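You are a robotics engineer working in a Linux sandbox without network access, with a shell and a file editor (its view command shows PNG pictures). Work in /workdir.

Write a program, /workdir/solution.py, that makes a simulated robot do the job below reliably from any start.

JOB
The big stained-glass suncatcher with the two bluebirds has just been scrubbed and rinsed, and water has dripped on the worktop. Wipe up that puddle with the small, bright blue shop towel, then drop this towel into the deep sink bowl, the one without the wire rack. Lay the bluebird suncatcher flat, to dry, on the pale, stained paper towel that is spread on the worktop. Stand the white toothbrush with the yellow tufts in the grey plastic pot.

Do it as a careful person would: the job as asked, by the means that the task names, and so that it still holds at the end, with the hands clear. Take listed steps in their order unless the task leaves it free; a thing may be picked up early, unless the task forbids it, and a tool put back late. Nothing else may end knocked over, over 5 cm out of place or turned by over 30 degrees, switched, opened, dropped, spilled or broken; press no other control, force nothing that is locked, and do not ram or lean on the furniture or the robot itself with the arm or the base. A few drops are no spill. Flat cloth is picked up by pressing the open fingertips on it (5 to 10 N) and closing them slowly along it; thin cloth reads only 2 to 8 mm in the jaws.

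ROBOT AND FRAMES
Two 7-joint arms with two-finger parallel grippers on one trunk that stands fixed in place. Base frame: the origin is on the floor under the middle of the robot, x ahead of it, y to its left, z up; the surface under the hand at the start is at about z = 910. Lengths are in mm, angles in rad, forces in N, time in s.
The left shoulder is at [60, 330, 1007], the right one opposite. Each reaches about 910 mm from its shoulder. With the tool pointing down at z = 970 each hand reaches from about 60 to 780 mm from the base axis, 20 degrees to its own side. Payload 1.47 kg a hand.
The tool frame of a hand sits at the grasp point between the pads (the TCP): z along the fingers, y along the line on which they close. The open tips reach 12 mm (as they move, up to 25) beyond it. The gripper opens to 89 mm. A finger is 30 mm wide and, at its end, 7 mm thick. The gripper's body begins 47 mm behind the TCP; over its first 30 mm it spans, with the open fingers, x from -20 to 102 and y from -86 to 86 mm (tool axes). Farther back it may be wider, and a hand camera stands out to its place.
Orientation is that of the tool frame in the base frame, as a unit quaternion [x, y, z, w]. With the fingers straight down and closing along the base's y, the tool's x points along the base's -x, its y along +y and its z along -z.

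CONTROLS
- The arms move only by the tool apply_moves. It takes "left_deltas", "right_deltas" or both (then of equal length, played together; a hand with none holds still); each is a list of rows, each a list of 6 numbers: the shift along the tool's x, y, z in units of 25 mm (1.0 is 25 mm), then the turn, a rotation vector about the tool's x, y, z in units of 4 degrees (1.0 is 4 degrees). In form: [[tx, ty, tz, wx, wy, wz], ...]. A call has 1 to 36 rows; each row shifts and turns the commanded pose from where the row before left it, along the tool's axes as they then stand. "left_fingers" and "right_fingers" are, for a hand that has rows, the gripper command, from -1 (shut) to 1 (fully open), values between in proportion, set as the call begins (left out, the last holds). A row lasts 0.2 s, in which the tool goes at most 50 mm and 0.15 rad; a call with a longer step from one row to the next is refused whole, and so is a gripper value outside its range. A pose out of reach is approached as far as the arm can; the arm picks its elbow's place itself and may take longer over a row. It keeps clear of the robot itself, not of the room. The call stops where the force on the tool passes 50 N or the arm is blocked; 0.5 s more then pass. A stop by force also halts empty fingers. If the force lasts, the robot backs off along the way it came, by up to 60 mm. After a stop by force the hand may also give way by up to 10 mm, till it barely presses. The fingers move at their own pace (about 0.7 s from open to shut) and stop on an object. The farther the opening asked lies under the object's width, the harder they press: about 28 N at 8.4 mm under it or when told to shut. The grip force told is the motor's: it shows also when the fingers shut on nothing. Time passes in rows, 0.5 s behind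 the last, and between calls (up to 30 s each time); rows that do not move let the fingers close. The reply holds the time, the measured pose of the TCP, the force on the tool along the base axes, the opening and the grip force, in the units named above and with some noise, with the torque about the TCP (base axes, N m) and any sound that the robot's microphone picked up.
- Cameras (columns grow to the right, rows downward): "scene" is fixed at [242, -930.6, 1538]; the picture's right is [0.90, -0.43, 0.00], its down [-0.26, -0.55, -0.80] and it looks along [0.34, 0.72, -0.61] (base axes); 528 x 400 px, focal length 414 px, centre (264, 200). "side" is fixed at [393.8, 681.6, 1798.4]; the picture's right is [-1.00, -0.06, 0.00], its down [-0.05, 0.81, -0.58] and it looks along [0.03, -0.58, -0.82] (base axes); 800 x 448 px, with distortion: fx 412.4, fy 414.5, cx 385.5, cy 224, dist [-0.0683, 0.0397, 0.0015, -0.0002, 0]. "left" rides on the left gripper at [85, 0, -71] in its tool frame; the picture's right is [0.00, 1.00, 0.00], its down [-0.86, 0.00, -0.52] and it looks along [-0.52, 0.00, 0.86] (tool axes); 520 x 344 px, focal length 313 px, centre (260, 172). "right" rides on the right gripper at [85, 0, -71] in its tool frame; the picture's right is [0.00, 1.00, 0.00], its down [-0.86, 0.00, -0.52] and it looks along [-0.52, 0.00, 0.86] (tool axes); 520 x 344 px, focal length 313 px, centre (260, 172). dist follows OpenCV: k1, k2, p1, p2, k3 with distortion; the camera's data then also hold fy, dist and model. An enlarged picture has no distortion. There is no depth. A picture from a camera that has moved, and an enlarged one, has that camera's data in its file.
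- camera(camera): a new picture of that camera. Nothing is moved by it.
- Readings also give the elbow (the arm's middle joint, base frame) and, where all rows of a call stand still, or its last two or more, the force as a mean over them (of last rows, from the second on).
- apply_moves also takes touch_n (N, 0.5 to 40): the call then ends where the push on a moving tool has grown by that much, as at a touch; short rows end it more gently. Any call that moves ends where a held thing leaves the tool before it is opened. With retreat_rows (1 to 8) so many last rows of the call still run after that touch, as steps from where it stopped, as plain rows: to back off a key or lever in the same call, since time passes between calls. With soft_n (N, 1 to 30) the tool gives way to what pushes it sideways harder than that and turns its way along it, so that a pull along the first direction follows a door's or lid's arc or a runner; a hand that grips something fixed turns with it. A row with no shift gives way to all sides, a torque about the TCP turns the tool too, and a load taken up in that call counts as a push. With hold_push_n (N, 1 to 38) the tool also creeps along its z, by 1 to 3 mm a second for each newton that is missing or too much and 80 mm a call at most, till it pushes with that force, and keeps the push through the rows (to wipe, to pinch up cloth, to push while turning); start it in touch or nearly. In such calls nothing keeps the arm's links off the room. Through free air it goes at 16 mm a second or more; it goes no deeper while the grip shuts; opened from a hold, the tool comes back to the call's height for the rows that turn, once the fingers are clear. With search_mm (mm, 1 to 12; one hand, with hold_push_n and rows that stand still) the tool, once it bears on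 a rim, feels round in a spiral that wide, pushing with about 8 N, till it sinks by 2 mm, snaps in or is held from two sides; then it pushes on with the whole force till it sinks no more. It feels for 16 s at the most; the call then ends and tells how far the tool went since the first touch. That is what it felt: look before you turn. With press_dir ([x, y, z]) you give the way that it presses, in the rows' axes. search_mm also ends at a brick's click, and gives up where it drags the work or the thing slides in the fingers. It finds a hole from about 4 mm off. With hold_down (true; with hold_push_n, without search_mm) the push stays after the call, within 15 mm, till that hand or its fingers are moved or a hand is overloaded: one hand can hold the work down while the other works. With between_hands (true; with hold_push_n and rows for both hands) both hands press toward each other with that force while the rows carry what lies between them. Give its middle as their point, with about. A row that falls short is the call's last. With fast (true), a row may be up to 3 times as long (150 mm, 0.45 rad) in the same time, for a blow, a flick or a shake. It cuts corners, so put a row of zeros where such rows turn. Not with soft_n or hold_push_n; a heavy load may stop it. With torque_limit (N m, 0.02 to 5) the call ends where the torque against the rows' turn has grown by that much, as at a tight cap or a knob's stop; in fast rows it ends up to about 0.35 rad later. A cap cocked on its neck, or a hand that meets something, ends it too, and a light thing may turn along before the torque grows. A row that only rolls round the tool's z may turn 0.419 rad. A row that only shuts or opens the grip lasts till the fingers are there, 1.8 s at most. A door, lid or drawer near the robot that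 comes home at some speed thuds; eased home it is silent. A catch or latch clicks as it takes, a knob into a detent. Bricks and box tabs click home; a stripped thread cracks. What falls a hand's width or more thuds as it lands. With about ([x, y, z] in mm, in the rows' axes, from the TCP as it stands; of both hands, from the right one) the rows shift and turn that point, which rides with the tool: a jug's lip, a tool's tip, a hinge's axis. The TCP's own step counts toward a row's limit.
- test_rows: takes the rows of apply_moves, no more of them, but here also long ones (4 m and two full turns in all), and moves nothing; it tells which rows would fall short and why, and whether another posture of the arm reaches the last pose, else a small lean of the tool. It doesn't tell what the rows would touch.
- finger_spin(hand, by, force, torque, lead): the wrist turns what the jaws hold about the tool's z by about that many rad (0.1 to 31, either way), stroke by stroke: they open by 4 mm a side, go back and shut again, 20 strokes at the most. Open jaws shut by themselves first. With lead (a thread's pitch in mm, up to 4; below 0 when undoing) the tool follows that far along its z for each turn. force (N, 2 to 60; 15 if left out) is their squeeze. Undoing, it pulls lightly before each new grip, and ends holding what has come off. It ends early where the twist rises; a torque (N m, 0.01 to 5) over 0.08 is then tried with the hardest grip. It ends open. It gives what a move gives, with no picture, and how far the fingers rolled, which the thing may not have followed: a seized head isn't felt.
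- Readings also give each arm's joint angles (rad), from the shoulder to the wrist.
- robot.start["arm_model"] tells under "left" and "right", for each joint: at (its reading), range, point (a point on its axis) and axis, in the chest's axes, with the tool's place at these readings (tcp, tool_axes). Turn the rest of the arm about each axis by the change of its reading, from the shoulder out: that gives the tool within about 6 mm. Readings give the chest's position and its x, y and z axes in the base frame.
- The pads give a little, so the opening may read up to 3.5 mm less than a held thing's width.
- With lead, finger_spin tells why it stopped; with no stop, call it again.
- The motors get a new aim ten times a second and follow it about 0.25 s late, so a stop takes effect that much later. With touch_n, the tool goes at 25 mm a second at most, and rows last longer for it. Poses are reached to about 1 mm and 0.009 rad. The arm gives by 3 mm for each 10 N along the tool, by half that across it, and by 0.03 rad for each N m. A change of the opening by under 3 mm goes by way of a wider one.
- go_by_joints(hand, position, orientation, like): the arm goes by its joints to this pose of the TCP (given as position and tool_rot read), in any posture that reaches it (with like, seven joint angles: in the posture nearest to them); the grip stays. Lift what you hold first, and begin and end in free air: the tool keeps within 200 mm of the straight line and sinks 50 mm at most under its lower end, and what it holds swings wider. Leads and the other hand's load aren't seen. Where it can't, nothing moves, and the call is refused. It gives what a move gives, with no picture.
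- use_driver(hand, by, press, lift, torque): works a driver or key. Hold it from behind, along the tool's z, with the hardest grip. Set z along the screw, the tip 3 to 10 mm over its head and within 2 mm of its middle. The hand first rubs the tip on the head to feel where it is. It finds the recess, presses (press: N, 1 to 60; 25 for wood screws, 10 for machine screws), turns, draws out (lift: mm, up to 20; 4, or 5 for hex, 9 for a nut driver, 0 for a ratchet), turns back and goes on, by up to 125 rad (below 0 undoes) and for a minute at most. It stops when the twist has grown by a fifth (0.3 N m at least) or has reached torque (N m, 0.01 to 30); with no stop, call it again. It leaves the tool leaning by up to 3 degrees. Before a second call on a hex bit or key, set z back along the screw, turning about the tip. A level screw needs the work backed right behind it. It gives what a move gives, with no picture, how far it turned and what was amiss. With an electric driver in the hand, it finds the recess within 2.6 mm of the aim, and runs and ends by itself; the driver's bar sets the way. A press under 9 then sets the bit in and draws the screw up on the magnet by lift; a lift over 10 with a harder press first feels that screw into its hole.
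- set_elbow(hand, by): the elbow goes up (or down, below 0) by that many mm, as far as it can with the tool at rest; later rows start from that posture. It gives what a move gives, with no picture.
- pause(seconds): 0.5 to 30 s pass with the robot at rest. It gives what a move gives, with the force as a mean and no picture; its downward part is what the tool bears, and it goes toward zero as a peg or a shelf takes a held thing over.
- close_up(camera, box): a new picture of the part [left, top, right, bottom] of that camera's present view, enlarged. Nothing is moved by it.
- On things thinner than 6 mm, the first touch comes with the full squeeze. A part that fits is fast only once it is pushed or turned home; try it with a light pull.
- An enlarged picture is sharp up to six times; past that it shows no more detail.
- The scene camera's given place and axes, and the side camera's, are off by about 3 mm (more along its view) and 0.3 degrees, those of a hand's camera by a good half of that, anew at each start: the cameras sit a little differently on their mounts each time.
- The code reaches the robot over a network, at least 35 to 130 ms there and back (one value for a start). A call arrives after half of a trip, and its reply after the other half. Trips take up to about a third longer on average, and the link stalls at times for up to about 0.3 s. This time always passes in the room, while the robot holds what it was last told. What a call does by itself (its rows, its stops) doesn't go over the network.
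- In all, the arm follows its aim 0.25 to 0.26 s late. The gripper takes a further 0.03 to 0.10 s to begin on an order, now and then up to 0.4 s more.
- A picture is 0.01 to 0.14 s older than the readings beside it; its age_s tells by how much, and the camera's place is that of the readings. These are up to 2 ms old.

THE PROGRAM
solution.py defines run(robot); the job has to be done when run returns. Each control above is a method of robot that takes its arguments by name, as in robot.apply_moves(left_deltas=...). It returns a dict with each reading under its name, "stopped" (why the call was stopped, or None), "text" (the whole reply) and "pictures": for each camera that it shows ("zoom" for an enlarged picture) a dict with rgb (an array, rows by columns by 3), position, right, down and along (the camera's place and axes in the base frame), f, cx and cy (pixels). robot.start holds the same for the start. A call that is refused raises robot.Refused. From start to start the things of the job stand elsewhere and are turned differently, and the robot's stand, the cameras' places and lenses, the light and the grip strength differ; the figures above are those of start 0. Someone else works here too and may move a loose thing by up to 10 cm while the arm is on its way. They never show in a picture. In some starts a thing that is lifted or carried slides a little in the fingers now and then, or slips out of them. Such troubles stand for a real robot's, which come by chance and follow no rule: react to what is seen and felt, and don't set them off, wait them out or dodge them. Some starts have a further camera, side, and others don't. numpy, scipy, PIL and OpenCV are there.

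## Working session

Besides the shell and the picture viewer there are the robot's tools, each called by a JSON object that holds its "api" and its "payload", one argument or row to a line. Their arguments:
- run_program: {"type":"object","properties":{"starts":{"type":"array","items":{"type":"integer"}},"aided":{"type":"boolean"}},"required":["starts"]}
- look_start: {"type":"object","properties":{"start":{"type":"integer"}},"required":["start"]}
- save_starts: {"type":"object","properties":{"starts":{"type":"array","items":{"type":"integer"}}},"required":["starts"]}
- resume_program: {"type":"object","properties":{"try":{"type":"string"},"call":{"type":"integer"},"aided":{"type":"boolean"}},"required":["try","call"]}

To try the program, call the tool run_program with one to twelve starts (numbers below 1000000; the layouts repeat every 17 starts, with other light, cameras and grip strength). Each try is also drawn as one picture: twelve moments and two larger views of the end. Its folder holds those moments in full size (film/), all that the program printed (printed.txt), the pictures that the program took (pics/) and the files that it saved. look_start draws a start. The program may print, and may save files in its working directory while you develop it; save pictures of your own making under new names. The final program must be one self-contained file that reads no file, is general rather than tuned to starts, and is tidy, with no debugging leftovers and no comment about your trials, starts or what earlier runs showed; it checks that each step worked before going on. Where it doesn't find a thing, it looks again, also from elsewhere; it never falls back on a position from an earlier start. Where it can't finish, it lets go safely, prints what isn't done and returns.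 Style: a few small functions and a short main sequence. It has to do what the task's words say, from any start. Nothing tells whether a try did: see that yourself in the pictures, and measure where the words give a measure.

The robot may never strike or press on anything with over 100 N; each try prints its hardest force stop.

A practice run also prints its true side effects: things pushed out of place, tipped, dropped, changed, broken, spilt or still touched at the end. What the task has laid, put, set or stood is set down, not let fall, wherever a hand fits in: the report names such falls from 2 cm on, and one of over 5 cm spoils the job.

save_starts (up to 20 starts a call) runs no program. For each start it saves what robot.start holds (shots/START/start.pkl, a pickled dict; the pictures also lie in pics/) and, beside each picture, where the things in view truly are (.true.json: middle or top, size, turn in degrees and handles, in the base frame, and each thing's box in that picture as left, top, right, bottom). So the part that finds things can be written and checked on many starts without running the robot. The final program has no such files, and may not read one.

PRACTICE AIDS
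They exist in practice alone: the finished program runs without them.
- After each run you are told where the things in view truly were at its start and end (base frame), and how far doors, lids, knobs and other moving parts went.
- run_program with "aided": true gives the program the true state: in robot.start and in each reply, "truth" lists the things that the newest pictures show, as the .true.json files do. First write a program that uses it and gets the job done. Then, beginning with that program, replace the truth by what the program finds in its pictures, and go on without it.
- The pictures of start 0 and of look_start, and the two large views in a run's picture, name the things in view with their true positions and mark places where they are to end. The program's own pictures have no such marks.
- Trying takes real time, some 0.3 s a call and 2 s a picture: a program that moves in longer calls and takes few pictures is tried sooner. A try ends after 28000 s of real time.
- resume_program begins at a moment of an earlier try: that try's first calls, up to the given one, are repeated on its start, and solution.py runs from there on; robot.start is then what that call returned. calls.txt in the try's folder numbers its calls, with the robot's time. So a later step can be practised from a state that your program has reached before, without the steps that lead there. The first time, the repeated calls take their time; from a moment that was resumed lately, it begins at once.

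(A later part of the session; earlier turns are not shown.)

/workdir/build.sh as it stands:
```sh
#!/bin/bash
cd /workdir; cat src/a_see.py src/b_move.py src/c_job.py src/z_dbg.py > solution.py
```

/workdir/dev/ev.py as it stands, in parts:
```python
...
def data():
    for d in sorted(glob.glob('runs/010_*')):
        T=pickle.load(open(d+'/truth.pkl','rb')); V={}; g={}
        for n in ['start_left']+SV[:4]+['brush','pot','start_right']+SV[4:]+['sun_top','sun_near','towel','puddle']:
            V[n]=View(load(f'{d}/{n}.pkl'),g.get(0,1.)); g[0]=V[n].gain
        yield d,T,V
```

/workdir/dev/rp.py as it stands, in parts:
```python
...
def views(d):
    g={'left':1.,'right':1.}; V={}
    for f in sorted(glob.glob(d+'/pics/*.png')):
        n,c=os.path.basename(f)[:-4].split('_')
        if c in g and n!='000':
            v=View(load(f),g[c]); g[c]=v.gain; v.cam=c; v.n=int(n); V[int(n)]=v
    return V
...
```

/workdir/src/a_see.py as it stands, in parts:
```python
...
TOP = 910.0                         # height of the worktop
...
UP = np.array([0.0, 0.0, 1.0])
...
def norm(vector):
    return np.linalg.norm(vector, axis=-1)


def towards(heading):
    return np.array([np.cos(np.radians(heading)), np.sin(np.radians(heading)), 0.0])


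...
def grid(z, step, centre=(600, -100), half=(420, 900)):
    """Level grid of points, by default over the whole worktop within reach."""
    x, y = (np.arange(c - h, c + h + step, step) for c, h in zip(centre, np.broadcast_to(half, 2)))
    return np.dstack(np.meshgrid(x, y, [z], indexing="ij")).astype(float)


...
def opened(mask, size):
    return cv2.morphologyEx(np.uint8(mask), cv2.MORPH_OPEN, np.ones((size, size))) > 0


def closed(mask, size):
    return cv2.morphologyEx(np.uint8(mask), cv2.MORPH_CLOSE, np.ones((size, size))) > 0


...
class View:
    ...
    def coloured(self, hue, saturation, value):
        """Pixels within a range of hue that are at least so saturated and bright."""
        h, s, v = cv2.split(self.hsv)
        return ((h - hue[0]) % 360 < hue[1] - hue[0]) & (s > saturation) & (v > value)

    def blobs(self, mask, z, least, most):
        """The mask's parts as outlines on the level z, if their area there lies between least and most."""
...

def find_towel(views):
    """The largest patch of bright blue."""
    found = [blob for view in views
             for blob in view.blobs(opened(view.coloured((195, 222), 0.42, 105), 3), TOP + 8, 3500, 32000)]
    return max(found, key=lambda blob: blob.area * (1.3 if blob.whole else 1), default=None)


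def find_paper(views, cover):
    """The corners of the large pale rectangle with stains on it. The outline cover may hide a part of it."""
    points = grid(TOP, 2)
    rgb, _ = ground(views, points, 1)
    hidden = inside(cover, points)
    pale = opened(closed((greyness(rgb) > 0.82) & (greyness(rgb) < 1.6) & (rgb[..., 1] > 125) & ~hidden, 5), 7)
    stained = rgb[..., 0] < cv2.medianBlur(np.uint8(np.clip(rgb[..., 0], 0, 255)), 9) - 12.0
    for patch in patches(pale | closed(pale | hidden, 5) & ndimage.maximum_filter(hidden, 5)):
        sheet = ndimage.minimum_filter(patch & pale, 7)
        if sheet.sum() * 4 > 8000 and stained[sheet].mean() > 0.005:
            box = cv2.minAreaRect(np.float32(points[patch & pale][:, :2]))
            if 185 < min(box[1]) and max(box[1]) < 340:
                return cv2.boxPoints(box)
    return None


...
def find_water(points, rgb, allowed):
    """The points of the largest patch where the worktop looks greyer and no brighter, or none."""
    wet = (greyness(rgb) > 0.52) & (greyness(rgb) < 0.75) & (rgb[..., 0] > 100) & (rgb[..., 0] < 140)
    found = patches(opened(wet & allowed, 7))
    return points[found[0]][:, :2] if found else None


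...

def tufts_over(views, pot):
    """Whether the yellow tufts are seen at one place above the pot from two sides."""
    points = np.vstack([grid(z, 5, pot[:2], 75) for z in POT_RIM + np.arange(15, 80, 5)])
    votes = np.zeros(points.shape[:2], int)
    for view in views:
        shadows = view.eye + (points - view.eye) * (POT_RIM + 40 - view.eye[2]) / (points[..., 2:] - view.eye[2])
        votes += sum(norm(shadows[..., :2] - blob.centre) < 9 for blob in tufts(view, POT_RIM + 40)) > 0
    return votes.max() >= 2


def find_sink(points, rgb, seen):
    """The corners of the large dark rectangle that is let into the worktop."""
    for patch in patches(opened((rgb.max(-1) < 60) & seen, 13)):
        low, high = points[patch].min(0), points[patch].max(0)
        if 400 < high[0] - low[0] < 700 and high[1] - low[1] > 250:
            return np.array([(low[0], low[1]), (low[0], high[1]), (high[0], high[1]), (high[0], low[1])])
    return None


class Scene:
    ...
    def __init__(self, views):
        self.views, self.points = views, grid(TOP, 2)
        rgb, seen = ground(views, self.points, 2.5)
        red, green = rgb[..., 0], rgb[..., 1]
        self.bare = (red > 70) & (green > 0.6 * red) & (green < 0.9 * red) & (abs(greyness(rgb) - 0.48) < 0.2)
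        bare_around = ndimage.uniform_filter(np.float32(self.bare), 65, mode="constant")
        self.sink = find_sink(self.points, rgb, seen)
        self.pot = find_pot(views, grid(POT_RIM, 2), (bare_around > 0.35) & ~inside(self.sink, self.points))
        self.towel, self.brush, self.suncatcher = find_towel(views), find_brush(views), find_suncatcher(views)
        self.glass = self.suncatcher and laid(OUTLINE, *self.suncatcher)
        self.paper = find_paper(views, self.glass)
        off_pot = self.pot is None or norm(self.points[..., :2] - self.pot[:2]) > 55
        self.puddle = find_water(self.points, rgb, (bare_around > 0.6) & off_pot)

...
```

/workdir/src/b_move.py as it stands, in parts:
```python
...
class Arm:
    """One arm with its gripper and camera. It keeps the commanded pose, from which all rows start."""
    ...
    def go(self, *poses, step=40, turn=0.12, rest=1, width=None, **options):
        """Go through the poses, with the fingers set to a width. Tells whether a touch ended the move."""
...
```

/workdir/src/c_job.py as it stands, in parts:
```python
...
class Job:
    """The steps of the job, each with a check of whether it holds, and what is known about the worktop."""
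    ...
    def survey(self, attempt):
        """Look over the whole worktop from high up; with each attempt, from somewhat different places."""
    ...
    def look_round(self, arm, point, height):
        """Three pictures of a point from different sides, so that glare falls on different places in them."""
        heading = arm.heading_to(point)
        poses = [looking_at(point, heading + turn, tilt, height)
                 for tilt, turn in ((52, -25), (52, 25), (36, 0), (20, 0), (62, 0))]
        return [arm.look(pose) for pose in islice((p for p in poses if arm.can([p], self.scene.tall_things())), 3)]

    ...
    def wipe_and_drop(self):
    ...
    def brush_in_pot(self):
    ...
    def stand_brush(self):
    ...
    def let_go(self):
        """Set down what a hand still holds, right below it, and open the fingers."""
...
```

```bash
cd /workdir && cat src/c_job.py
```

```text
# ---------------------------------------------------------------- plans

def towel_pinches(arms, towel):
    """Ways to look at the towel and then to press on it, a little inside its near edge."""
    for arm in sorted(arms, key=lambda arm: norm(arm.shoulder[:2] - towel.centre)):
        heading = arm.heading_to(towel.centre)
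        line = towel.centre - np.outer(np.arange(0, 70, 2), towards(heading)[:2])
        depth = depth_in(towel.outline, line)
        spot = line[depth >= min(34, depth.max())][-1]
        for tilt in (42, 48, 25):
            pinch = Pose(at(spot, TOP + 25), lean(heading, tilt))
            yield arm, [looking_at(at(towel.centre, TOP), heading, tilt + 6), moved(pinch, 45 * UP), pinch]


def wiping_strokes(arm, water, beyond):
    """Strokes side by side that cover the water and run on for a little beyond it."""
    middle = water.mean(0)
    for heading in (0, arm.heading_to(middle), -45, 45):
        along, across = laid(water - middle, np.zeros(2), -heading).T
        lanes = np.linspace(across.min() + 6, across.max() - 6, 1 + int(np.ceil(max(np.ptp(across) - 12, 0) / 20)))
        ends = laid([(u, v) for v in lanes for u in (along.min() - 22, along.max() + beyond)], middle, heading)
        yield arm, [Pose(at(end, TOP + 30), lean(heading, 25)) for end in ends]


def suncatcher_places(scene):
    """Ways for the suncatcher to lie, best first: central and well on the paper, with room all round."""
    middle, start = scene.paper.mean(0), scene.suncatcher
    free = scene.bare | ndimage.maximum_filter(inside(scene.paper, scene.points) | inside(scene.glass, scene.points), 13)
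    room = 2 * ndimage.distance_transform_edt(closed(free, 3) & ~inside(scene.sink, scene.points))
    mesh = grid(0, 8, BODY, 200)
    body = mesh[inside(OUTLINE, mesh)][:, :2]
    on_paper = inside(scene.paper, scene.points)
    standing = scene.tall_things()[-2:]
    places = []
    for turn, dx, dy in product(range(-180, 180, 15), range(-45, 46, 15), range(-45, 46, 15)):
        heading = start.heading + turn
        origin = laid(np.negative(BODY), middle + (dx, dy), heading)
        points = laid(body, origin, heading)
        cells = np.transpose((points - scene.points[0, 0, :2]) / 2)
        gap = min(ndimage.map_coordinates(room, cells, order=0).min(),
                  clearance(np.column_stack([points, np.full(len(points), TOP)]), standing))
        share = ndimage.map_coordinates(on_paper, cells, order=0).mean()
        score = share - np.hypot(dx, dy) / 400 - abs(turn) / 1800 - max(30 - gap, 0) / 60
        if gap > 6:
            places.append((score, Lying(origin, heading)))
    for _, place in sorted(places, key=lambda pair: -pair[0])[:150]:
        on_the_way = np.vstack([laid(body, *between(start, place, share)) for share in np.linspace(0.2, 1, 12)])
        if clearance(np.column_stack([on_the_way, np.full(len(on_the_way), TOP)]), standing) > 10:
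            yield place


def between(start, end, share):
    return Lying(start.point[:2] + share * (end.point[:2] - start.point[:2]),
                 start.heading + share * (end.heading - start.heading))


def suncatcher_moves(arms, scene):
    """Ways to look at the suncatcher, grip it across the branch and carry it, level, to a place on the paper."""
    start = scene.suncatcher
    for place, tilt, arm, side in product(list(suncatcher_places(scene)), (12, 25, 35), arms, (-90, 90)):
        way = [between(start, place, share) for share in (0, 0.33, 0.67, 1)]
        way = [Pose(at(laid((2, 0), *lying), TOP + 55), lean(lying.heading + side, tilt)) for lying in way]
        look = looking_at(start.point, start.heading + side, CAMERA_TILT)
        yield arm, [look, way[0], moved(way[0], -30 * UP), *way, moved(way[-1], -30 * UP)]


def brush_grips(arms, brush, pot):
    """Ways to look at the brush and then to grip its neck, with the fingers leaning towards the handle."""
    neck = brush.point + 48 * towards(brush.heading)
    arms = sorted(arms, key=lambda arm: norm(arm.shoulder - pot))
    for tilt, arm in product((40, 30), arms):
        grip = placing(TIP, neck, lean(brush.heading, tilt))
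        if any(arm.within_reach(poses[-1]) for _, poses in brush_insertions(arm, pot, grip, brush)):
            look = looking_at(neck + 20 * towards(brush.heading), brush.heading, tilt)
            yield arm, [look, moved(grip, 30 * UP), grip]


def brush_insertions(arm, pot, grip, brush):
    """Ways to hang the gripped brush over the pot, lower it in and lean it a little away from the hand."""
    foot = (brush.point + BRUSH_LENGTH * towards(brush.heading) + 6 * UP - grip.point) @ grip.axes
    tilt = 90 - np.degrees(np.arccos(-grip.axes[2, 2]))
    for turn in (0, -30, 30, -60, 60, -90, 90):
        heading = arm.heading_to(pot) + turn
        upright, leaning = lean(heading, tilt, 180), lean(heading, tilt - 10, 180)
        yield arm, [placing(foot, pot + 35 * UP, upright), placing(foot, pot - 45 * UP, upright),
                    placing(foot, at(pot + 6 * towards(heading), TOP + 22), leaning)]


# ---------------------------------------------------------------- the job

class Job:
    """The steps of the job, each with a check of whether it holds, and what is known about the worktop."""

    def __init__(self, robot):
        self.arms = [Arm(robot, "right"), Arm(robot, "left")]
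        self.scene, self.bowl, self.water, self.wiped = None, None, None, False

    def survey(self, attempt):
        """Look over the whole worktop from high up; with each attempt, from somewhat different places."""
        shift = 35 * towards(120 * attempt) * min(attempt, 1)
        views = []
        for arm in self.arms:
            arm.park()
        for arm in self.arms:
            for x, y, tilt in ((330, 430, 31), (330, 150, 31), (440, 50, 42),
                               (470, 150, 55), (440, 320, 42), (470, 450, 55)):
                views.append(arm.look(placing(CAMERA, shift + (x, y * arm.side, TOP + 480), lean(0, tilt))))
            arm.go(arm.home)
        self.scene = Scene(views)
        if self.bowl is None:
            self.bowl = find_bowl(views, self.scene.sink)
        note("SCENE", {k: v for k, v in vars(self.scene).items() if k in ("pot", "brush", "suncatcher", "sink", "paper")}, "towel", self.scene.towel and self.scene.towel[1:], "puddle", self.scene.puddle is not None and (self.scene.puddle.min(0), self.scene.puddle.max(0)), "bowl", self.bowl)

    def look_round(self, arm, point, height):
        """Three pictures of a point from different sides, so that glare falls on different places in them."""
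        heading = arm.heading_to(point)
        poses = [looking_at(point, heading + turn, tilt, height)
                 for tilt, turn in ((52, -25), (52, 25), (36, 0), (20, 0), (62, 0))]
        return [arm.look(pose) for pose in islice((p for p in poses if arm.can([p], self.scene.tall_things())), 3)]

    def approach(self, thing, name, find, plans):
        """Plan a grasp, look closely on the way there, and plan again till the thing is seen where it was expected."""
        for _ in range(4):
            arm, poses = first_possible(plans(found(thing, name)), self.scene.tall_things())
            for other in self.arms:
                if other is not arm and other.pose is not other.home:
                    other.park()
            thing = found(find([arm.look(poses[0])]), name)
            note("CLOSE", name, thing[1:] if isinstance(thing, Blob) else thing)
            chosen, better = first_possible(plans(thing), self.scene.tall_things())
            if chosen is arm and norm(better[1].point - poses[1].point) < 20:
                return arm, better[1:], thing
        raise Trouble(f"{name} does not stay in one place")

    def spot_water(self, arm, around):
        points = grid(TOP, 2, around, 150)
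        rgb, seen = ground(self.look_round(arm, at(around, TOP), 310), points, 2.5)
        if not seen[70:80, 70:80].all():
            raise Trouble("the place of the puddle is not to be seen")
        water = find_water(points, rgb, norm(points[..., :2] - around) < 110)
        note("WATER", None if water is None else (water.min(0), water.max(0), len(water) * 4))
        arm.go(arm.home)
        return water

    def towel_in_bowl(self):
        scene = self.scene
        if not self.wiped or scene.towel is None:
            return False
        on_glass = scene.glass is not None and depth_in(scene.glass, [scene.towel.centre])[0] > 0
        return (norm(scene.towel.centre - self.bowl[:2]) < 190 and not on_glass
                and depth_in(scene.sink, scene.towel.outline).min() > 15)

    def wipe_and_drop(self):
        found(self.bowl, "the empty sink bowl")
        if self.water is None and not self.wiped:
            middle = found(self.scene.puddle, "the puddle").mean(0)
            nearest = min(self.arms, key=lambda arm: norm(arm.shoulder[:2] - middle))
            self.water = found(self.spot_water(nearest, middle), "the puddle")
        arm = self.pinch_towel()
        if not self.wiped:
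            self.wipe(arm)
        self.drop_towel(arm)

    def pinch_towel(self):
        arm, (above, pinch), _ = self.approach(self.scene.towel, "the towel", find_towel,
                                               lambda towel: towel_pinches(self.arms, towel))
        arm.go(above, width=70, rest=2)
        if not arm.feel_down(TOP + 5, 5):
            raise Trouble("the towel does not lie on the worktop")
        for width in (55, 40, 25, 10, 0):
            arm.press(force=7, width=width, rest=3)
        arm.hold(0.8, 25)
        back = -towards(arm.heading_to(pinch.point))
        arm.go(moved(arm.pose, 40 * UP + 10 * back), moved(arm.pose, 80 * UP + 50 * back), step=15)
        return arm

    def wipe(self, arm):
        """Wipe over the water twice, then let the other hand look at the place; go on till it is dry."""
        other = self.arms[arm is self.arms[0]]
        middle = self.water.mean(0)
        for _ in range(4):
            for beyond in (12, 35):
                _, ends = first_possible(wiping_strokes(arm, self.water, beyond), self.scene.tall_things())
                if beyond == 12:
                    arm.go(moved(ends[0], 110 * UP), step=25)
                for start, end in zip(ends[::2], ends[1::2]):
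                    arm.go(moved(start, 40 * UP), moved(start, 15 * UP), step=20)
                    arm.feel_down(TOP + 10, 4)
                    arm.press(force=6, rest=2)
                    arm.press(Pose(at(end.point, arm.pose.point[2]), end.axes), force=6, step=10)
                    arm.rise(40, step=20, rest=0)
            arm.go(Pose(at(middle + (0, 230 * arm.side), TOP + 190), arm.pose.axes), step=25)
            water = self.spot_water(other, middle)
            if water is None:
                self.wiped = True
                return
            self.water = water
        raise Trouble("the worktop is still wet")

    def drop_towel(self, arm):
        ways = [Pose(at(self.bowl - 25 * towards(heading), SINK_RIM - 55), lean(heading, tilt))
                for tilt in (10, 25, 35) for heading in (0, arm.heading_to(self.bowl))]
        _, (above, low) = first_possible(((arm, [moved(way, 180 * UP), way]) for way in ways), self.scene.tall_things())
        arm.go(above, step=25)
        arm.go(moved(low, 100 * UP), step=15)
        if arm.feel_down(low.point[2], 3) and arm.pose.point[2] > SINK_RIM:
            raise Trouble("something is in the way over the bowl")
        arm.release(OPEN)
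        arm.go(above, step=20)

    def suncatcher_on_paper(self):
        scene = self.scene
        if scene.suncatcher is None or scene.paper is None:
            return False
        return depth_in(scene.paper, [laid(BODY, *scene.suncatcher)])[0] > 45

    def lay_suncatcher(self):
        scene = self.scene
        found(scene.paper, "the paper towel")

        def plans(lying):
            scene.suncatcher = lying
            return suncatcher_moves(self.arms, scene)

        arm, (above, _, *way, _), lying = self.approach(scene.suncatcher, "the suncatcher", find_suncatcher, plans)
        on_sink = scene.sink is not None and depth_in(scene.sink, [lying.point])[0] > 0
        underside, tip = SINK_RIM if on_sink else TOP, (above.axes @ TIP)[2]
        arm.go(moved(above, 15 * UP), width=49, rest=2)
        arm.settle(above)
        if arm.feel_down(underside - 9 - tip, 3):
            if arm.pose.point[2] + tip > underside + 3.5:
                raise Trouble("a finger came down on the glass")
            arm.rise(1)
        arm.go(width=0, rest=5)
        arm.hold(24, 43)
        arm.rise(25, step=5)
        arm.go(*[Pose(at(pose.point, arm.pose.point[2]), pose.axes) for pose in way[1:]], step=12, turn=0.06)
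        arm.feel_down(TOP + 10, 6)
        arm.release(48)
        arm.rise(30, step=6)

    def brush_in_pot(self):
        pot = self.scene.pot
        if pot is None:
            return False
        if tufts_over(self.scene.views, pot):
            return True
        if self.scene.brush is not None and norm(self.scene.brush.point[:2] - pot[:2]) > 130:
            return False
        arm = min(self.arms, key=lambda arm: norm(arm.shoulder - pot))
        views = self.look_round(arm, pot, 300)
        arm.go(arm.home)
        return tufts_over(views, pot)

    def stand_brush(self):
        scene = self.scene
        found(scene.pot, "the pot")
        arm, (above, grip), brush = self.approach(scene.brush, "the toothbrush", find_brush,
                                                  lambda brush: brush_grips(self.arms, brush, scene.pot))
        arm.go(moved(above, 15 * UP), width=36, rest=2)
        arm.settle(moved(grip, 20 * UP))
        arm.feel_down(grip.point[2] - 8, 3)
        arm.rise(2.5)
        arm.go(width=0, rest=5)
        arm.hold(2.5, 16)
        grip = arm.measured()
        arm.rise(30, step=8, rest=0)
        arm.rise(150, step=25)
        self.put_in_pot(arm, grip, brush)

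    def put_in_pot(self, arm, grip, brush):
        scene = self.scene
        looks = [looking_at(scene.pot + 60 * towards(heading + 90), heading, tilt, 230)
                 for tilt in (40, 55) for heading in (brush.heading, arm.heading_to(scene.pot))]
        _, (look,) = first_possible(((arm, [look]) for look in looks), scene.tall_things())
        scene.pot = found(find_pot([arm.look(look)], grid(POT_RIM, 1.5, scene.pot[:2], 160)), "the pot")
        note("POT", scene.pot)
        _, (above, within, low) = first_possible(brush_insertions(arm, scene.pot, grip, brush), scene.tall_things(False))
        arm.go(moved(above, 20 * UP), step=25, turn=0.09)
        arm.settle(above)
        if arm.go(within, step=5, touch_n=2.5):
            raise Trouble("the brush met the pot's rim")
        arm.look()
        arm.go(low, step=8, turn=0.04, touch_n=2.5)
        arm.look()
        arm.feel_down(low.point[2] - 24, 2)
        arm.release(32)
        arm.go(moved(arm.pose, -75 * arm.pose.axes[:, 2]), step=12)

    def let_go(self):
        """Set down what a hand still holds, right below it, and open the fingers."""
        for arm in self.arms:
            try:
                if arm.least_width or arm.pose.point[2] < TOP + 50:
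                    if arm.least_width:
                        arm.feel_down(TOP + 10, 3)
                    arm.release(min(arm.reading("width") + 25, OPEN))
            except Trouble as trouble:
                print(f"While letting go: {trouble}")


def run(robot):
    job = Job(robot)
    job.survey(0)
    for name, is_done, do in (("wipe up the puddle and drop the towel in the sink", job.towel_in_bowl, job.wipe_and_drop),
                              ("lay the suncatcher on the paper towel", job.suncatcher_on_paper, job.lay_suncatcher),
                              ("stand the toothbrush in the pot", job.brush_in_pot, job.stand_brush)):
        for attempt in range(5):
            if is_done():
                break
            try:
                do()
            except Trouble as trouble:
                print(f"Trying to {name}: {trouble}")
                job.let_go()
            job.survey(attempt)
        print("Done:" if is_done() else "Not done:", name)
```

```bash
cd /workdir && cat dev/rp.py dev/ev.py dev/tile.py && ls runs/011_start0/pics | grep png | tr '\n' ' ' && cat runs/011_start0/printed.txt && grep -n "SCENE" runs/011_start0/log.txt | cut -c1-900
```

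```text
"""replay helpers: views of a run"""
import sys,glob,os,pickle,time; sys.path[:0]=['/workdir/dev','/workdir']
import numpy as np,cv2
from vis import load
from tile import tile
cwd=os.getcwd(); os.chdir('/tmp')
import solution as S
from solution import *
os.chdir(cwd)
def views(d):
    g={'left':1.,'right':1.}; V={}
    for f in sorted(glob.glob(d+'/pics/*.png')):
        n,c=os.path.basename(f)[:-4].split('_')
        if c in g and n!='000':
            v=View(load(f),g[c]); g[c]=v.gain; v.cam=c; v.n=int(n); V[int(n)]=v
    return V
def bgr(v): return np.uint8(np.clip(v.rgb[...,::-1],0,255)).copy()
import sys,glob,pickle,time,importlib; sys.path[:0]=['dev','src']
from vis import load
import numpy as np,cv2
from a_see import *
from tile import tile
np.set_printoptions(precision=1,suppress=True,linewidth=200)
SV=[f'sv_{h}{k}' for h in ('left','right') for k in range(4)]
def data():
    for d in sorted(glob.glob('runs/010_*')):
        T=pickle.load(open(d+'/truth.pkl','rb')); V={}; g={}
        for n in ['start_left']+SV[:4]+['brush','pot','start_right']+SV[4:]+['sun_top','sun_near','towel','puddle']:
            V[n]=View(load(f'{d}/{n}.pkl'),g.get(0,1.)); g[0]=V[n].gain
        yield d,T,V
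import sys,cv2,numpy as np
def tile(files,out,cols,w=None):
    ims=[cv2.imread(f) if isinstance(f,str) else f for f in files]
    w=w or max(i.shape[1] for i in ims)
    ims=[cv2.resize(i,(w,int(i.shape[0]*w/i.shape[1])),interpolation=cv2.INTER_AREA if i.shape[1]>w else cv2.INTER_CUBIC) for i in ims]
    rows=[]
    for k in range(0,len(ims),cols):
        r=ims[k:k+cols]; h=max(i.shape[0] for i in r)
        r=[np.pad(i,((0,h-i.shape[0]),(0,0),(0,0))) for i in r]
        r+= [np.zeros_like(r[0])]*(cols-len(r))
        rows.append(np.hstack(r))
    cv2.imwrite(out,np.vstack(rows))
if __name__=='__main__':
    tile(sys.argv[4:],sys.argv[1],int(sys.argv[2]),int(sys.argv[3]))
000_left.png 000_right.png 000_scene.png 000_side.png 008_right.png 010_right.png 013_right.png 015_right.png 017_right.png 020_right.png 023_left.png 026_left.png 028_left.png 030_left.png 033_left.png 035_left.png 040_right.png 044_right.png 047_right.png 052_right.png 057_right.png 127_left.png 131_left.png 134_left.png 150_right.png 152_right.png 155_right.png 157_right.png 159_right.png 161_right.png 164_left.png 167_left.png 169_left.png 171_left.png 173_left.png 175_left.png 183_right.png 185_right.png 187_right.png 189_right.png 192_right.png 194_right.png 197_left.png 199_left.png 201_left.png 203_left.png 206_left.png 208_left.png 215_right.png 218_right.png 220_right.png 222_right.png 224_right.png 226_right.png 229_left.png 231_left.png 234_left.png 236_left.png 238_left.png 240_left.png 248_right.png 250_right.png 252_right.png 254_right.png 256_right.png 258_right.png 261_left.png 264_left.png 266_left.png 268_left.png 270_left.png 272_left.png 280_right.png 282_right.png 284_right.png 286_right.png 288_right.png 290_right.png 293_left.png 295_left.png 298_left.png 300_left.png 302_left.png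 304_left.png 308_right.png 328_right.png 330_right.png 332_right.png 334_right.png 336_right.png 338_right.png 342_left.png 344_left.png 346_left.png 348_left.png 350_left.png 352_left.png 356_left.png 369_left.png 375_left.png 377_left.png 387_right.png 389_right.png 391_right.png 393_right.png 396_right.png 398_right.png 401_left.png 403_left.png 405_left.png 407_left.png 409_left.png 411_left.png Trying to wipe up the puddle and drop the towel in the sink: the towel is not to be seen
Trying to wipe up the puddle and drop the towel in the sink: the towel is not to be seen
Trying to wipe up the puddle and drop the towel in the sink: the towel is not to be seen
Trying to wipe up the puddle and drop the towel in the sink: the towel is not to be seen
Not done: wipe up the puddle and drop the towel in the sink
Done: lay the suncatcher on the paper towel
Done: stand the toothbrush in the pot
17:SCENE {'sink': array([[ 266., -916.],        [ 266., -208.],        [ 834., -208.],        [ 834., -916.]]), 'pot': array([ 374.,  448., 1010.]), 'brush': Lying(point=array([348.65,  57.57, 910.  ]), heading=np.float64(90.0)), 'suncatcher': Lying(point=array([ 594.83, -286.56,  916.52]), heading=np.float64(1.7392731921340214)), 'paper': array([[495.93, 152.19],        [501.13, -69.08],        [773.1 , -62.68],        [767.89, 158.59]], dtype=float32)} towel (array([864.36, -66.62]), 21846.31275221587, np.True_) puddle (array([324., -34.]), array([390.,  20.])) bowl [ 415.67 -408.85  920.  ]
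117:SCENE {'sink': array([[ 266., -920.],        [ 266., -208.],        [ 836., -208.],        [ 836., -920.]]), 'pot': array([ 374.,  448., 1010.]), 'brush': Lying(point=array([348.81,  57.8 , 910.  ]), heading=np.float64(90.0)), 'suncatcher': Lying(point=array([ 595.18, -286.56,  915.58]), heading=np.float64(1.6847875733352566)), 'paper': array([[495.64, 151.73],        [501.46, -69.44],        [773.69, -62.27],        [767.87, 158.89]], dtype=float32)} towel None puddle (array([846., 724.]), array([872., 750.])) bowl [ 415.67 -408.85  920.  ]
134:SCENE {'sink': array([[ 266., -892.],        [ 266., -206.],        [ 836., -206.],        [ 836., -892.]]), 'pot': array([ 374.,  448., 1010.]), 'brush': Lying(point=array([348.38,  57.46, 910.  ]), heading=np.float64(90.0)), 'suncatcher': Lying(point=array([ 595.04, -286.64,  916.  ]), heading=np.float64(1.622832026320495)), 'paper': array([[496.15, 152.88],        [500.77, -69.03],        [772.99, -63.35],        [768.36, 158.55]], dtype=float32)} towel None puddle (array([846., 732.]), array([868., 750.])) bowl [ 415.67 -408.85  920.  ]
151:SCENE {'sink': array([[ 266., -958.],        [ 266., -206.],        [ 836., -206.],        [ 836., -958.]]), 'pot': array([ 374.,  448., 1010.]), 'brush': Lying(point=array([348.1 ,  57.14, 910.  ]), heading=np.float64(90.0)), 'suncatcher': Lying(point=array([ 594.81, -286.26,  916.82]), heading=np.float64(1.9781319215757378)), 'paper': array([[495.65, 150.66],        [501.77, -69.56],        [773.89, -62.  ],        [767.77, 158.22]], dtype=float32)} towel None puddle (array([850., 760.]), array([878., 778.])) bowl [ 415.67 -408.85  920.  ]
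168:SCENE {'sink': array([[ 266., -816.],        [ 266., -206.],        [ 836., -206.],        [ 836., -816.]]), 'pot': array([ 374.,  448., 1010.]), 'brush': Lying(point=array([349.24,  57.49, 910.  ]), heading=np.float64(90.0)), 'suncatcher': Lying(point=array([ 594.82, -286.46,  916.38]), heading=np.float64(1.8507439445910308)), 'paper': array([[495.59, 151.73],        [501.41, -69.7 ],        [774.65, -62.51],        [768.82, 158.92]], dtype=float32)} towel None puddle (array([846., 762.]), array([876., 782.])) bowl [ 415.67 -408.85  920.  ]
185:SCENE {'sink': array([[ 266., -896.],        [ 266., -208.],        [ 836., -208.],        [ 836., -896.]]), 'pot': array([ 374.,  448., 1010.]), 'brush': Lying(point=array([348.63,  57.69, 910.  ]), heading=np.float64(90.0)), 'suncatcher': Lying(point=array([ 594.37, -287.12,  918.29]), heading=np.float64(1.7884849715028395)), 'paper': array([[495.62, 151.94],        [501.61, -69.52],        [773.79, -62.17],        [767.8 , 159.29]], dtype=float32)} towel None puddle (array([860., 760.]), array([880., 780.])) bowl [ 415.67 -408.85  920.  ]
217:SCENE {'sink': array([[ 266., -920.],        [ 266., -208.],        [ 836., -208.],        [ 836., -920.]]), 'pot': array([ 374.,  448., 1010.]), 'brush': Lying(point=array([348.37,  57.93, 910.  ]), heading=np.float64(90.0)), 'suncatcher': Lying(point=array([635.49, -11.44, 921.  ]), heading=np.float64(90.6407618865309)), 'paper': array([[497.4 , 153.41],        [500.97, -68.11],        [771.51, -63.75],        [767.94, 157.77]], dtype=float32)} towel None puddle (array([844., 722.]), array([874., 750.])) bowl [ 415.67 -408.85  920.  ]
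258:SCENE {'sink': array([[ 266., -916.],        [ 266., -208.],        [ 836., -208.],        [ 836., -916.]]), 'pot': array([ 374.,  448., 1010.]), 'brush': Lying(point=array([475.08, 474.34, 910.  ]), heading=np.float64(195.0)), 'suncatcher': Lying(point=array([635.55, -11.98, 921.22]), heading=np.float64(90.46368879768343)), 'paper': array([[496.85, 151.11],        [504.12, -70.75],        [772.69, -61.94],        [765.41, 159.92]], dtype=float32)} towel None puddle (array([846., 724.]), array([870., 748.])) bowl [ 415.67 -408.85  920.  ]
```

```bash
cd /workdir && python3 dev/tile.py view/a.png 3 520 runs/011_start0/pics/{052_right,057_right,150_right,152_right,157_right,159_right}.png
```

```text
(no output)
```

View /workdir/view/a.png

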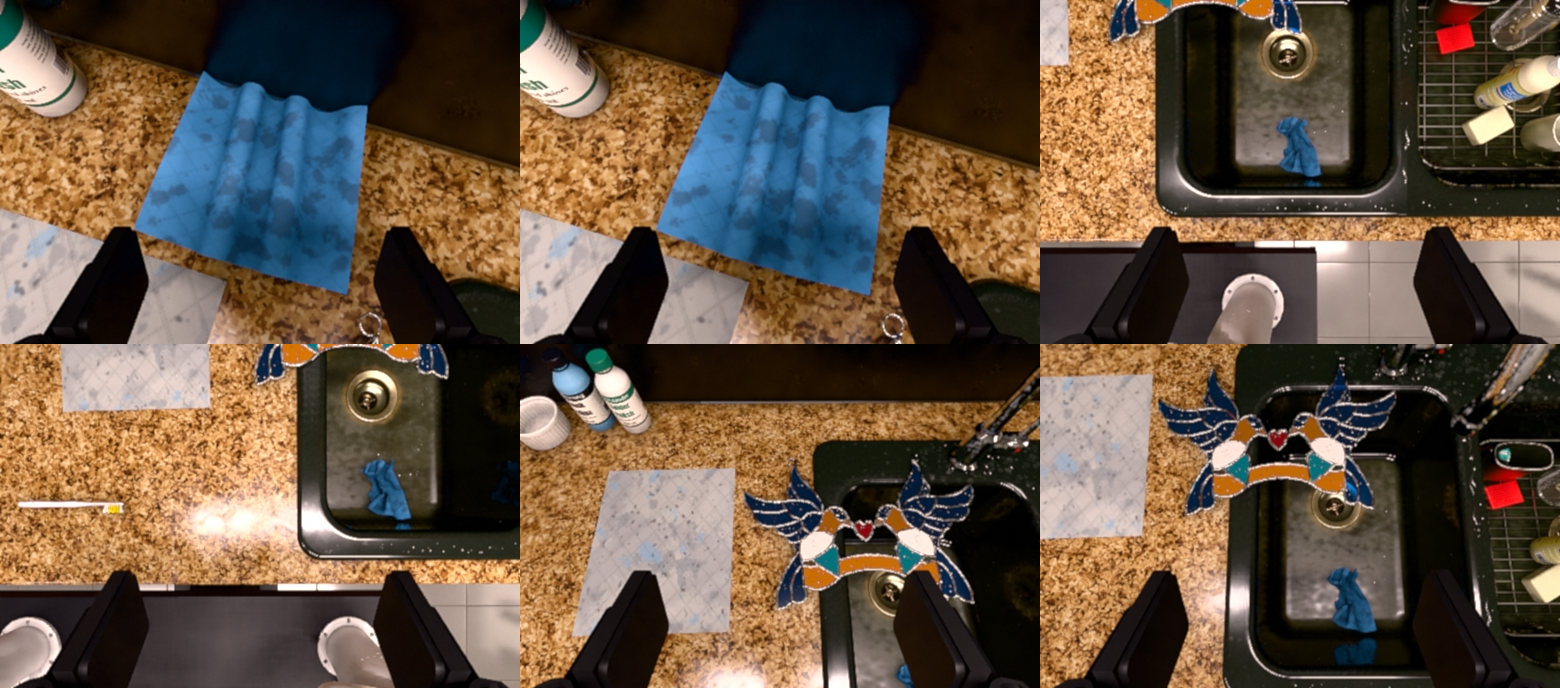

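```bash
cd /workdir && for d in runs/010_* runs/011_*; do echo $d $(ls -l --time-style=full-iso $d/pics | awk 'NR>1{print $7}' | sort | sed -n '1p;$p' | cut -c1-8 | tr '\n' ' ') $(stat -c %y $d/calls.txt | cut -c12-19) $(tail -1 $d/calls.txt | cut -c1-60); done; sed -n 1,140p runs/011_start0/calls.txt | cut -c1-110
```

```text
runs/010_start17 00:00:00 00:00:00 00:00:00 34 49.1 s camera
runs/010_start18 00:00:00 00:00:00 00:00:00 34 47.3 s camera
runs/010_start19 00:00:00 00:00:00 00:00:00 34 47.8 s camera
runs/010_start20 00:00:00 00:00:00 00:00:00 34 46.7 s camera
runs/010_start22 00:00:00 00:00:00 00:00:00 34 48.3 s camera
runs/010_start24 00:00:00 00:00:00 00:00:00 34 47.2 s camera
runs/010_start26 00:00:00 00:00:00 00:00:00 34 46.9 s camera
runs/010_start27 00:00:00 00:00:00 00:00:00 34 48.1 s camera
runs/010_start28 00:00:00 00:00:00 00:00:00 34 49.6 s camera
runs/010_start30 00:00:00 00:00:00 00:00:00 34 47.8 s camera
runs/010_start31 00:00:00 00:00:00 00:00:00 34 46.4 s camera
runs/010_start33 00:00:00 00:00:00 00:00:00 34 49.3 s camera
runs/011_start0 00:00:00 00:00:00 00:00:00 368 501.1 s apply_moves
1 2.2 s apply_moves
2 5.8 s go_by_joints
3 8.1 s apply_moves
4 11.7 s go_by_joints
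5 13.1 s apply_moves
6 13.2 s camera
7 15.6 s apply_moves
8 15.7 s camera
9 17.7 s apply_moves
10 17.8 s camera
11 19.4 s apply_moves
12 19.5 s camera
13 21.5 s apply_moves
14 21.6 s camera
15 23.4 s apply_moves
16 23.5 s camera
17 25.1 s apply_moves
18 26.5 s apply_moves
19 26.6 s camera
20 29.0 s apply_moves
21 29.1 s camera
22 31.1 s apply_moves
23 31.2 s camera
24 32.8 s apply_moves
25 32.9 s camera
26 34.9 s apply_moves
27 35.0 s camera
28 36.8 s apply_moves
29 36.9 s camera
30 38.5 s apply_moves
31 42.1 s test_rows
32 45.3 s apply_moves
33 45.4 s camera
34 45.5 s test_rows
35 48.1 s apply_moves
36 48.2 s camera
37 48.3 s test_rows
38 50.3 s apply_moves
39 50.4 s camera
40 53.4 s apply_moves
41 53.5 s test_rows
42 57.5 s apply_moves
43 57.6 s camera
44 57.7 s test_rows
45 57.8 s test_rows
46 59.0 s apply_moves
47 59.1 s camera
48 59.2 s test_rows
49 60.8 s apply_moves
50 64.4 s apply_moves
51 66.2 s apply_moves
52 67.8 s apply_moves
53 69.4 s apply_moves
54 71.2 s apply_moves
55 77.2 s apply_moves
56 79.3 s apply_moves
57 79.4 s test_rows
58 84.4 s apply_moves
59 86.4 s apply_moves
60 88.3 s apply_moves
61 89.3 s apply_moves
62 92.3 s apply_moves
63 93.3 s apply_moves
64 95.7 s apply_moves
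65 97.4 s apply_moves
66 98.4 s apply_moves
67 101.4 s apply_moves
68 102.4 s apply_moves
69 104.8 s apply_moves
70 106.4 s apply_moves
71 107.4 s apply_moves
72 110.4 s apply_moves
73 111.4 s apply_moves
74 113.8 s apply_moves
75 115.4 s apply_moves
76 116.4 s apply_moves
77 119.4 s apply_moves
78 120.4 s apply_moves
79 120.5 s test_rows
80 122.9 s apply_moves
81 124.5 s apply_moves
82 125.5 s apply_moves
83 128.9 s apply_moves
84 129.9 s apply_moves
85 132.5 s apply_moves
86 134.2 s apply_moves
87 135.2 s apply_moves
88 138.6 s apply_moves
89 139.7 s apply_moves
90 142.2 s apply_moves
91 143.9 s apply_moves
92 144.9 s apply_moves
93 148.3 s apply_moves
94 149.3 s apply_moves
95 151.9 s apply_moves
96 153.6 s apply_moves
97 154.6 s apply_moves
98 158.0 s apply_moves
99 159.0 s apply_moves
100 162.2 s apply_moves
101 162.2 s test_rows
102 165.6 s apply_moves
103 165.7 s camera
104 165.8 s test_rows
105 168.4 s apply_moves
106 168.5 s camera
107 168.6 s test_rows
108 170.6 s apply_moves
109 170.7 s camera
110 173.7 s apply_moves
111 173.8 s test_rows
112 176.2 s apply_moves
113 178.2 s apply_moves
114 183.8 s apply_moves
115 185.8 s apply_moves
116 188.3 s apply_moves
117 189.5 s apply_moves
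118 190.9 s apply_moves
119 192.2 s go_by_joints
120 192.9 s apply_moves
121 194.0 s go_by_joints
122 195.4 s apply_moves
123 195.5 s camera
124 197.9 s apply_moves
125 198.0 s camera
126 200.0 s apply_moves
127 200.1 s camera
128 201.7 s apply_moves
129 201.8 s camera
130 203.8 s apply_moves
131 203.9 s camera
132 205.7 s apply_moves
133 205.8 s camera
134 207.3 s apply_moves
135 208.7 s apply_moves
136 208.8 s camera
137 211.2 s apply_moves
138 211.3 s camera
139 213.3 s apply_moves
140 213.4 s camera
```

```bash
cd /workdir && cat > dev/t16.py <<'E'
from ev import *
import rp
def cloth(view,z,hue=(196,213),s=0.5,v=62):
    return view.blobs(opened(closed(view.coloured(hue,s,v),3),3),z,700,40000)
def show(name,view):
    out=[]
    for b in cloth(view,TOP+8):
        m=np.zeros(view.clear.shape,np.uint8)
        out.append(f"({b.centre[0]:.0f},{b.centre[1]:.0f}) {b.area:.0f}{'' if b.whole else '~'}")
    if out: print('  ',name,' | '.join(out))
for d,T,V in data():
    print(d,[ (t['name'][:10],np.round(t.get('middle',t.get('top')))) for t in (T if isinstance(T,list) else T['truth']) if 'towel' in t['name'] and 'paper' not in t['name']] if 0 else '')
    for n,v in V.items(): show(n,v)
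V=rp.views('runs/011_start0')
for n,v in V.items():
    if n<200 or n>380: show(n,v)
E
python3 dev/t16.py
```

```text
runs/010_start17 
   start_left (795,-17) 835~
   sv_left0 (864,-69) 21796
   sv_left3 (869,-22) 7393~ | (996,158) 870
   start_right (833,-64) 12994~
   sv_right0 (864,-64) 21257
   sv_right3 (864,-60) 21073
   sun_top (840,-61) 14052~
   towel (864,-64) 21352
runs/010_start18 
   start_left (874,-87) 5750~
   sv_left0 (915,-119) 21955
   sv_left3 (941,-57) 1285~
   sv_right0 (913,-114) 21028
   sv_right3 (914,-111) 20730
   sun_top (890,-113) 14450~
   towel (912,-114) 20995
runs/010_start19 
   sv_left0 (861,-67) 21576
   sv_left3 (866,-18) 7303~
   start_right (814,-66) 7414~
   sv_right0 (861,-64) 20589
   sv_right3 (860,-62) 20390
   sun_top (838,-63) 14268~
   towel (862,-64) 21275
runs/010_start20 
   start_left (844,-56) 13802~
   sv_left0 (862,-68) 21334
   sv_left3 (869,-22) 7629~ | (994,161) 818
   sv_right0 (863,-66) 20859
   sv_right3 (866,-62) 20809
   sun_top (839,-65) 13991~
   towel (863,-66) 21380
runs/010_start22 
   start_left (868,-72) 21738~
   sv_left0 (864,-68) 21500
   sv_left3 (870,-23) 7653~
   start_right (806,-66) 4243~
   sv_right0 (866,-64) 21123
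   sv_right3 (866,-59) 20771
   sun_top (840,-61) 13875~
   towel (864,-64) 22007
runs/010_start24 
   start_left (838,-3) 10206~
   sv_left0 (863,-16) 21452
   sv_left3 (866,7) 14736~
   sv_right0 (865,-15) 20942 | (1008,336) 782
   sv_right3 (868,-20) 18941~
   sun_top (840,-15) 13916~
   towel (865,-17) 20781
runs/010_start26 
   start_left (795,-66) 1873~
   sv_left0 (868,-118) 21502
   sv_left3 (895,-51) 1124~
   sv_right0 (849,335) 809~ | (864,-115) 20575
   sv_right3 (865,-112) 20319
   sun_top (841,-114) 14340~
   towel (864,-115) 21204
runs/010_start27 
   start_left (859,-99) 13931~
   sv_left0 (865,-119) 21826
   start_right (858,-115) 19599~
   sv_right0 (866,-115) 21226
   sv_right3 (866,-109) 20840
   sun_top (841,-111) 14178~
   towel (864,-115) 21955
runs/010_start28 
   start_left (894,396) 914~ | (875,-50) 8180~
   sv_left0 (912,-68) 21375
   sv_left3 (916,-29) 10577~
   sv_right0 (916,-64) 21157
   sv_right3 (916,-59) 21066
   sun_top (891,-61) 14354~
   towel (915,-66) 21978
runs/010_start30 
   start_left (811,-77) 3208~
   sv_left0 (867,-119) 22279
   sv_left3 (1002,91) 952
   start_right (856,-112) 17662~
   sv_right0 (863,-115) 21592 | (1008,218) 794
   sv_right3 (864,-109) 21336
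   sun_top (839,-110) 13963~
   towel (862,-116) 22172
runs/010_start31 
   sv_left0 (896,541) 1134 | (912,82) 21256
   sv_left3 (915,76) 22531
   start_right (876,91) 9328~
   sv_right0 (909,85) 20187
   sv_right3 (912,40) 6533~
   sun_top (888,84) 14706~
   towel (912,83) 21817
runs/010_start33 
   sv_left0 (917,-303) 16543~
   start_right (876,-319) 8608~
   sv_right0 (890,143) 741 | (909,-314) 21221
   sv_right3 (910,-313) 20600
   sun_top (888,-312) 14212~
   towel (911,-313) 21183
   13 (810,-66) 5917~
   15 (862,-65) 20389
   17 (812,-67) 6066~
   20 (861,-65) 20191
   28 (810,-63) 4728~
   30 (866,-66) 22045
   33 (811,-53) 4731~
   35 (874,-17) 6819~ | (1007,152) 833
   52 (861,-65) 20872~
   57 (862,-65) 20931~
   150 (365,-427) 3164
   152 (367,-340) 3251
   155 (407,-315) 2464~
   159 (396,-393) 3013
   161 (445,-425) 819~
   169 (405,-281) 2658
   175 (1009,150) 800
   183 (360,-418) 3161
   185 (362,-331) 3199
   187 (396,-299) 3791~
   192 (383,-391) 2029
   194 (432,-417) 1239~
   387 (366,-427) 3191
   389 (368,-341) 3157
   391 (407,-314) 2526~
   396 (395,-394) 2846
   398 (444,-424) 816~
   405 (406,-283) 2370
```

```bash
cd /workdir && python3 - <<'E'
import re
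p='src/a_see.py'; s=open(p).read()
old=s[s.index('def find_towel(views):'):s.index('def find_paper(')]
new='''def blue_cloth(view, z):
    return view.blobs(opened(closed(view.coloured((196, 213), 0.5, 62), 3), 3), z, 1500, 32000)


def find_towel(views):
    """The largest patch of bright blue."""
    found = [blob for view in views for blob in blue_cloth(view, TOP + 8)]
    return max(found, key=lambda blob: blob.area * (1.3 if blob.whole else 1), default=None)


'''
s=s.replace(old,new)
old=s[s.index('def tufts_over('):s.index('def find_sink(')]
new='''def seen_twice(views, blobs, middle, half, tolerance):
    """Whether two of the views agree that such a blob is at one place in a box, given by middle and half size."""
    step = tolerance / 2
    points = np.vstack([grid(middle[2] + dz, step, middle[:2], half[:2]) for dz in np.arange(-half[2], half[2], step)])
    votes = np.zeros(points.shape[:2], int)
    for view in views:
        shadows = view.eye + (points - view.eye) * (middle[2] - view.eye[2]) / (points[..., 2:] - view.eye[2])
        votes += sum(norm(shadows[..., :2] - blob.centre) < tolerance for blob in blobs(view, middle[2])) > 0
    return votes.max() >= 2


'''
s=s.replace(old,new)
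s=s.replace("""self.puddle = find_water(self.points, rgb, (bare_around > 0.6) & off_pot)""","""near = norm(self.points[..., :2]) < 850
        self.puddle = find_water(self.points, rgb, (bare_around > 0.6) & off_pot & near)""")
open(p,'w').write(s)

p='src/c_job.py'; s=open(p).read()
old=s[s.index('    def towel_in_bowl(self):'):s.index('    def wipe_and_drop(')]
new='''    def shows(self, place, *wanted):
        """Whether the survey, or else a closer look round a place, shows what is wanted (see seen_twice)."""
        if seen_twice(self.scene.views, *wanted):
            return True
        arm = min(self.arms, key=lambda arm: norm(arm.shoulder - place))
        views = self.look_round(arm, place, 300)
        arm.go(arm.home)
        return seen_twice(views, *wanted)

    def towel_in_bowl(self):
        return self.wiped and self.shows(self.bowl, blue_cloth, self.bowl - 170 * UP, (170, 120, 70), 25)

'''
s=s.replace(old,new)
old=s[s.index('    def brush_in_pot(self):'):s.index('    def stand_brush(')]
new='''    def brush_in_pot(self):
        pot, brush = self.scene.pot, self.scene.brush
        if pot is None or (brush is not None and norm(brush.point[:2] - pot[:2]) > 160):
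            return False
        return self.shows(pot, tufts, pot + 47 * UP, (75, 75, 33), 9)

'''
s=s.replace(old,new)
old=s[s.index('def run(robot):'):]
new='''    def see_through(self, name, holds, do):
        """Work at a step till a new survey shows that it holds. Tells whether it came to that."""
        for attempt in range(TRIES + 1):
            try:
                if attempt or self.scene is None:
                    self.survey(attempt)
                if holds():
                    return True
                if attempt < TRIES:
                    do()
            except (Trouble, self.refused) as trouble:
                print(f"Trying to {name}: {trouble}")
                self.let_go()
        return False


def run(robot):
    job = Job(robot)
    steps = (("wipe up the puddle and drop the towel in the sink", job.towel_in_bowl, job.wipe_and_drop),
             ("lay the suncatcher on the paper towel", job.suncatcher_on_paper, job.lay_suncatcher),
             ("stand the toothbrush in the pot", job.brush_in_pot, job.stand_brush))
    for name, holds, do in steps:
        print("Done:" if job.see_through(name, holds, do) else "Not done:", name)
'''
s=s.replace('\n\n'+old,'\n'+new)
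s=s.replace('''        self.arms = [Arm(robot, "right"), Arm(robot, "left")]
''','''        self.arms, self.refused = [Arm(robot, "right"), Arm(robot, "left")], robot.Refused
''')
s=s.replace('shift = 35 * towards(120 * attempt) * min(attempt, 1)','shift = 35 * towards(120 * attempt) * (attempt > 1)')
s=s.replace('''# ---------------------------------------------------------------- the job

''','''# ---------------------------------------------------------------- the job

TRIES = 6


''')
s=s.replace("except Trouble as trouble:\n                print(f\"While","except (Trouble, self.refused) as trouble:\n                print(f\"While")
open(p,'w').write(s)
E
./build.sh && tail -50 src/c_job.py && cat > dev/t17.py <<'E'
from rp import *
V=views('runs/011_start0')
bowl=np.array([415.67,-408.85,920.]); pot=np.array([374,448,1010.])
for a,b in((0,40),(149,180),(182,210),(386,420)):
    vs=[v for n,v in V.items() if a<=n<=b]
    t=time.time()
    print(a,len(vs),seen_twice(vs,blue_cloth,bowl-170*UP,(170,120,70),25),seen_twice(vs,tufts,pot+47*UP,(75,75,33),9),time.time()-t)
E
python3 dev/t17.py
```

```text
                 for tilt in (40, 55) for heading in (brush.heading, arm.heading_to(scene.pot))]
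        _, (look,) = first_possible(((arm, [look]) for look in looks), scene.tall_things())
        scene.pot = found(find_pot([arm.look(look)], grid(POT_RIM, 1.5, scene.pot[:2], 160)), "the pot")
        note("POT", scene.pot)
        _, (above, within, low) = first_possible(brush_insertions(arm, scene.pot, grip, brush), scene.tall_things(False))
        arm.go(moved(above, 20 * UP), step=25, turn=0.09)
        arm.settle(above)
        if arm.go(within, step=5, touch_n=2.5):
            raise Trouble("the brush met the pot's rim")
        arm.look()
        arm.go(low, step=8, turn=0.04, touch_n=2.5)
        arm.look()
        arm.feel_down(low.point[2] - 24, 2)
        arm.release(32)
        arm.go(moved(arm.pose, -75 * arm.pose.axes[:, 2]), step=12)

    def let_go(self):
        """Set down what a hand still holds, right below it, and open the fingers."""
        for arm in self.arms:
            try:
                if arm.least_width or arm.pose.point[2] < TOP + 50:
                    if arm.least_width:
                        arm.feel_down(TOP + 10, 3)
                    arm.release(min(arm.reading("width") + 25, OPEN))
            except (Trouble, self.refused) as trouble:
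                print(f"While letting go: {trouble}")

    def see_through(self, name, holds, do):
        """Work at a step till a new survey shows that it holds. Tells whether it came to that."""
        for attempt in range(TRIES + 1):
            try:
                if attempt or self.scene is None:
                    self.survey(attempt)
                if holds():
                    return True
                if attempt < TRIES:
                    do()
            except (Trouble, self.refused) as trouble:
                print(f"Trying to {name}: {trouble}")
                self.let_go()
        return False


def run(robot):
    job = Job(robot)
    steps = (("wipe up the puddle and drop the towel in the sink", job.towel_in_bowl, job.wipe_and_drop),
             ("lay the suncatcher on the paper towel", job.suncatcher_on_paper, job.lay_suncatcher),
             ("stand the toothbrush in the pot", job.brush_in_pot, job.stand_brush))
    for name, holds, do in steps:
        print("Done:" if job.see_through(name, holds, do) else "Not done:", name)
0 13 False False 0.07089471817016602
149 12 True False 0.06325483322143555
182 12 True False 0.06697368621826172
386 12 True True 0.06375932693481445
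```

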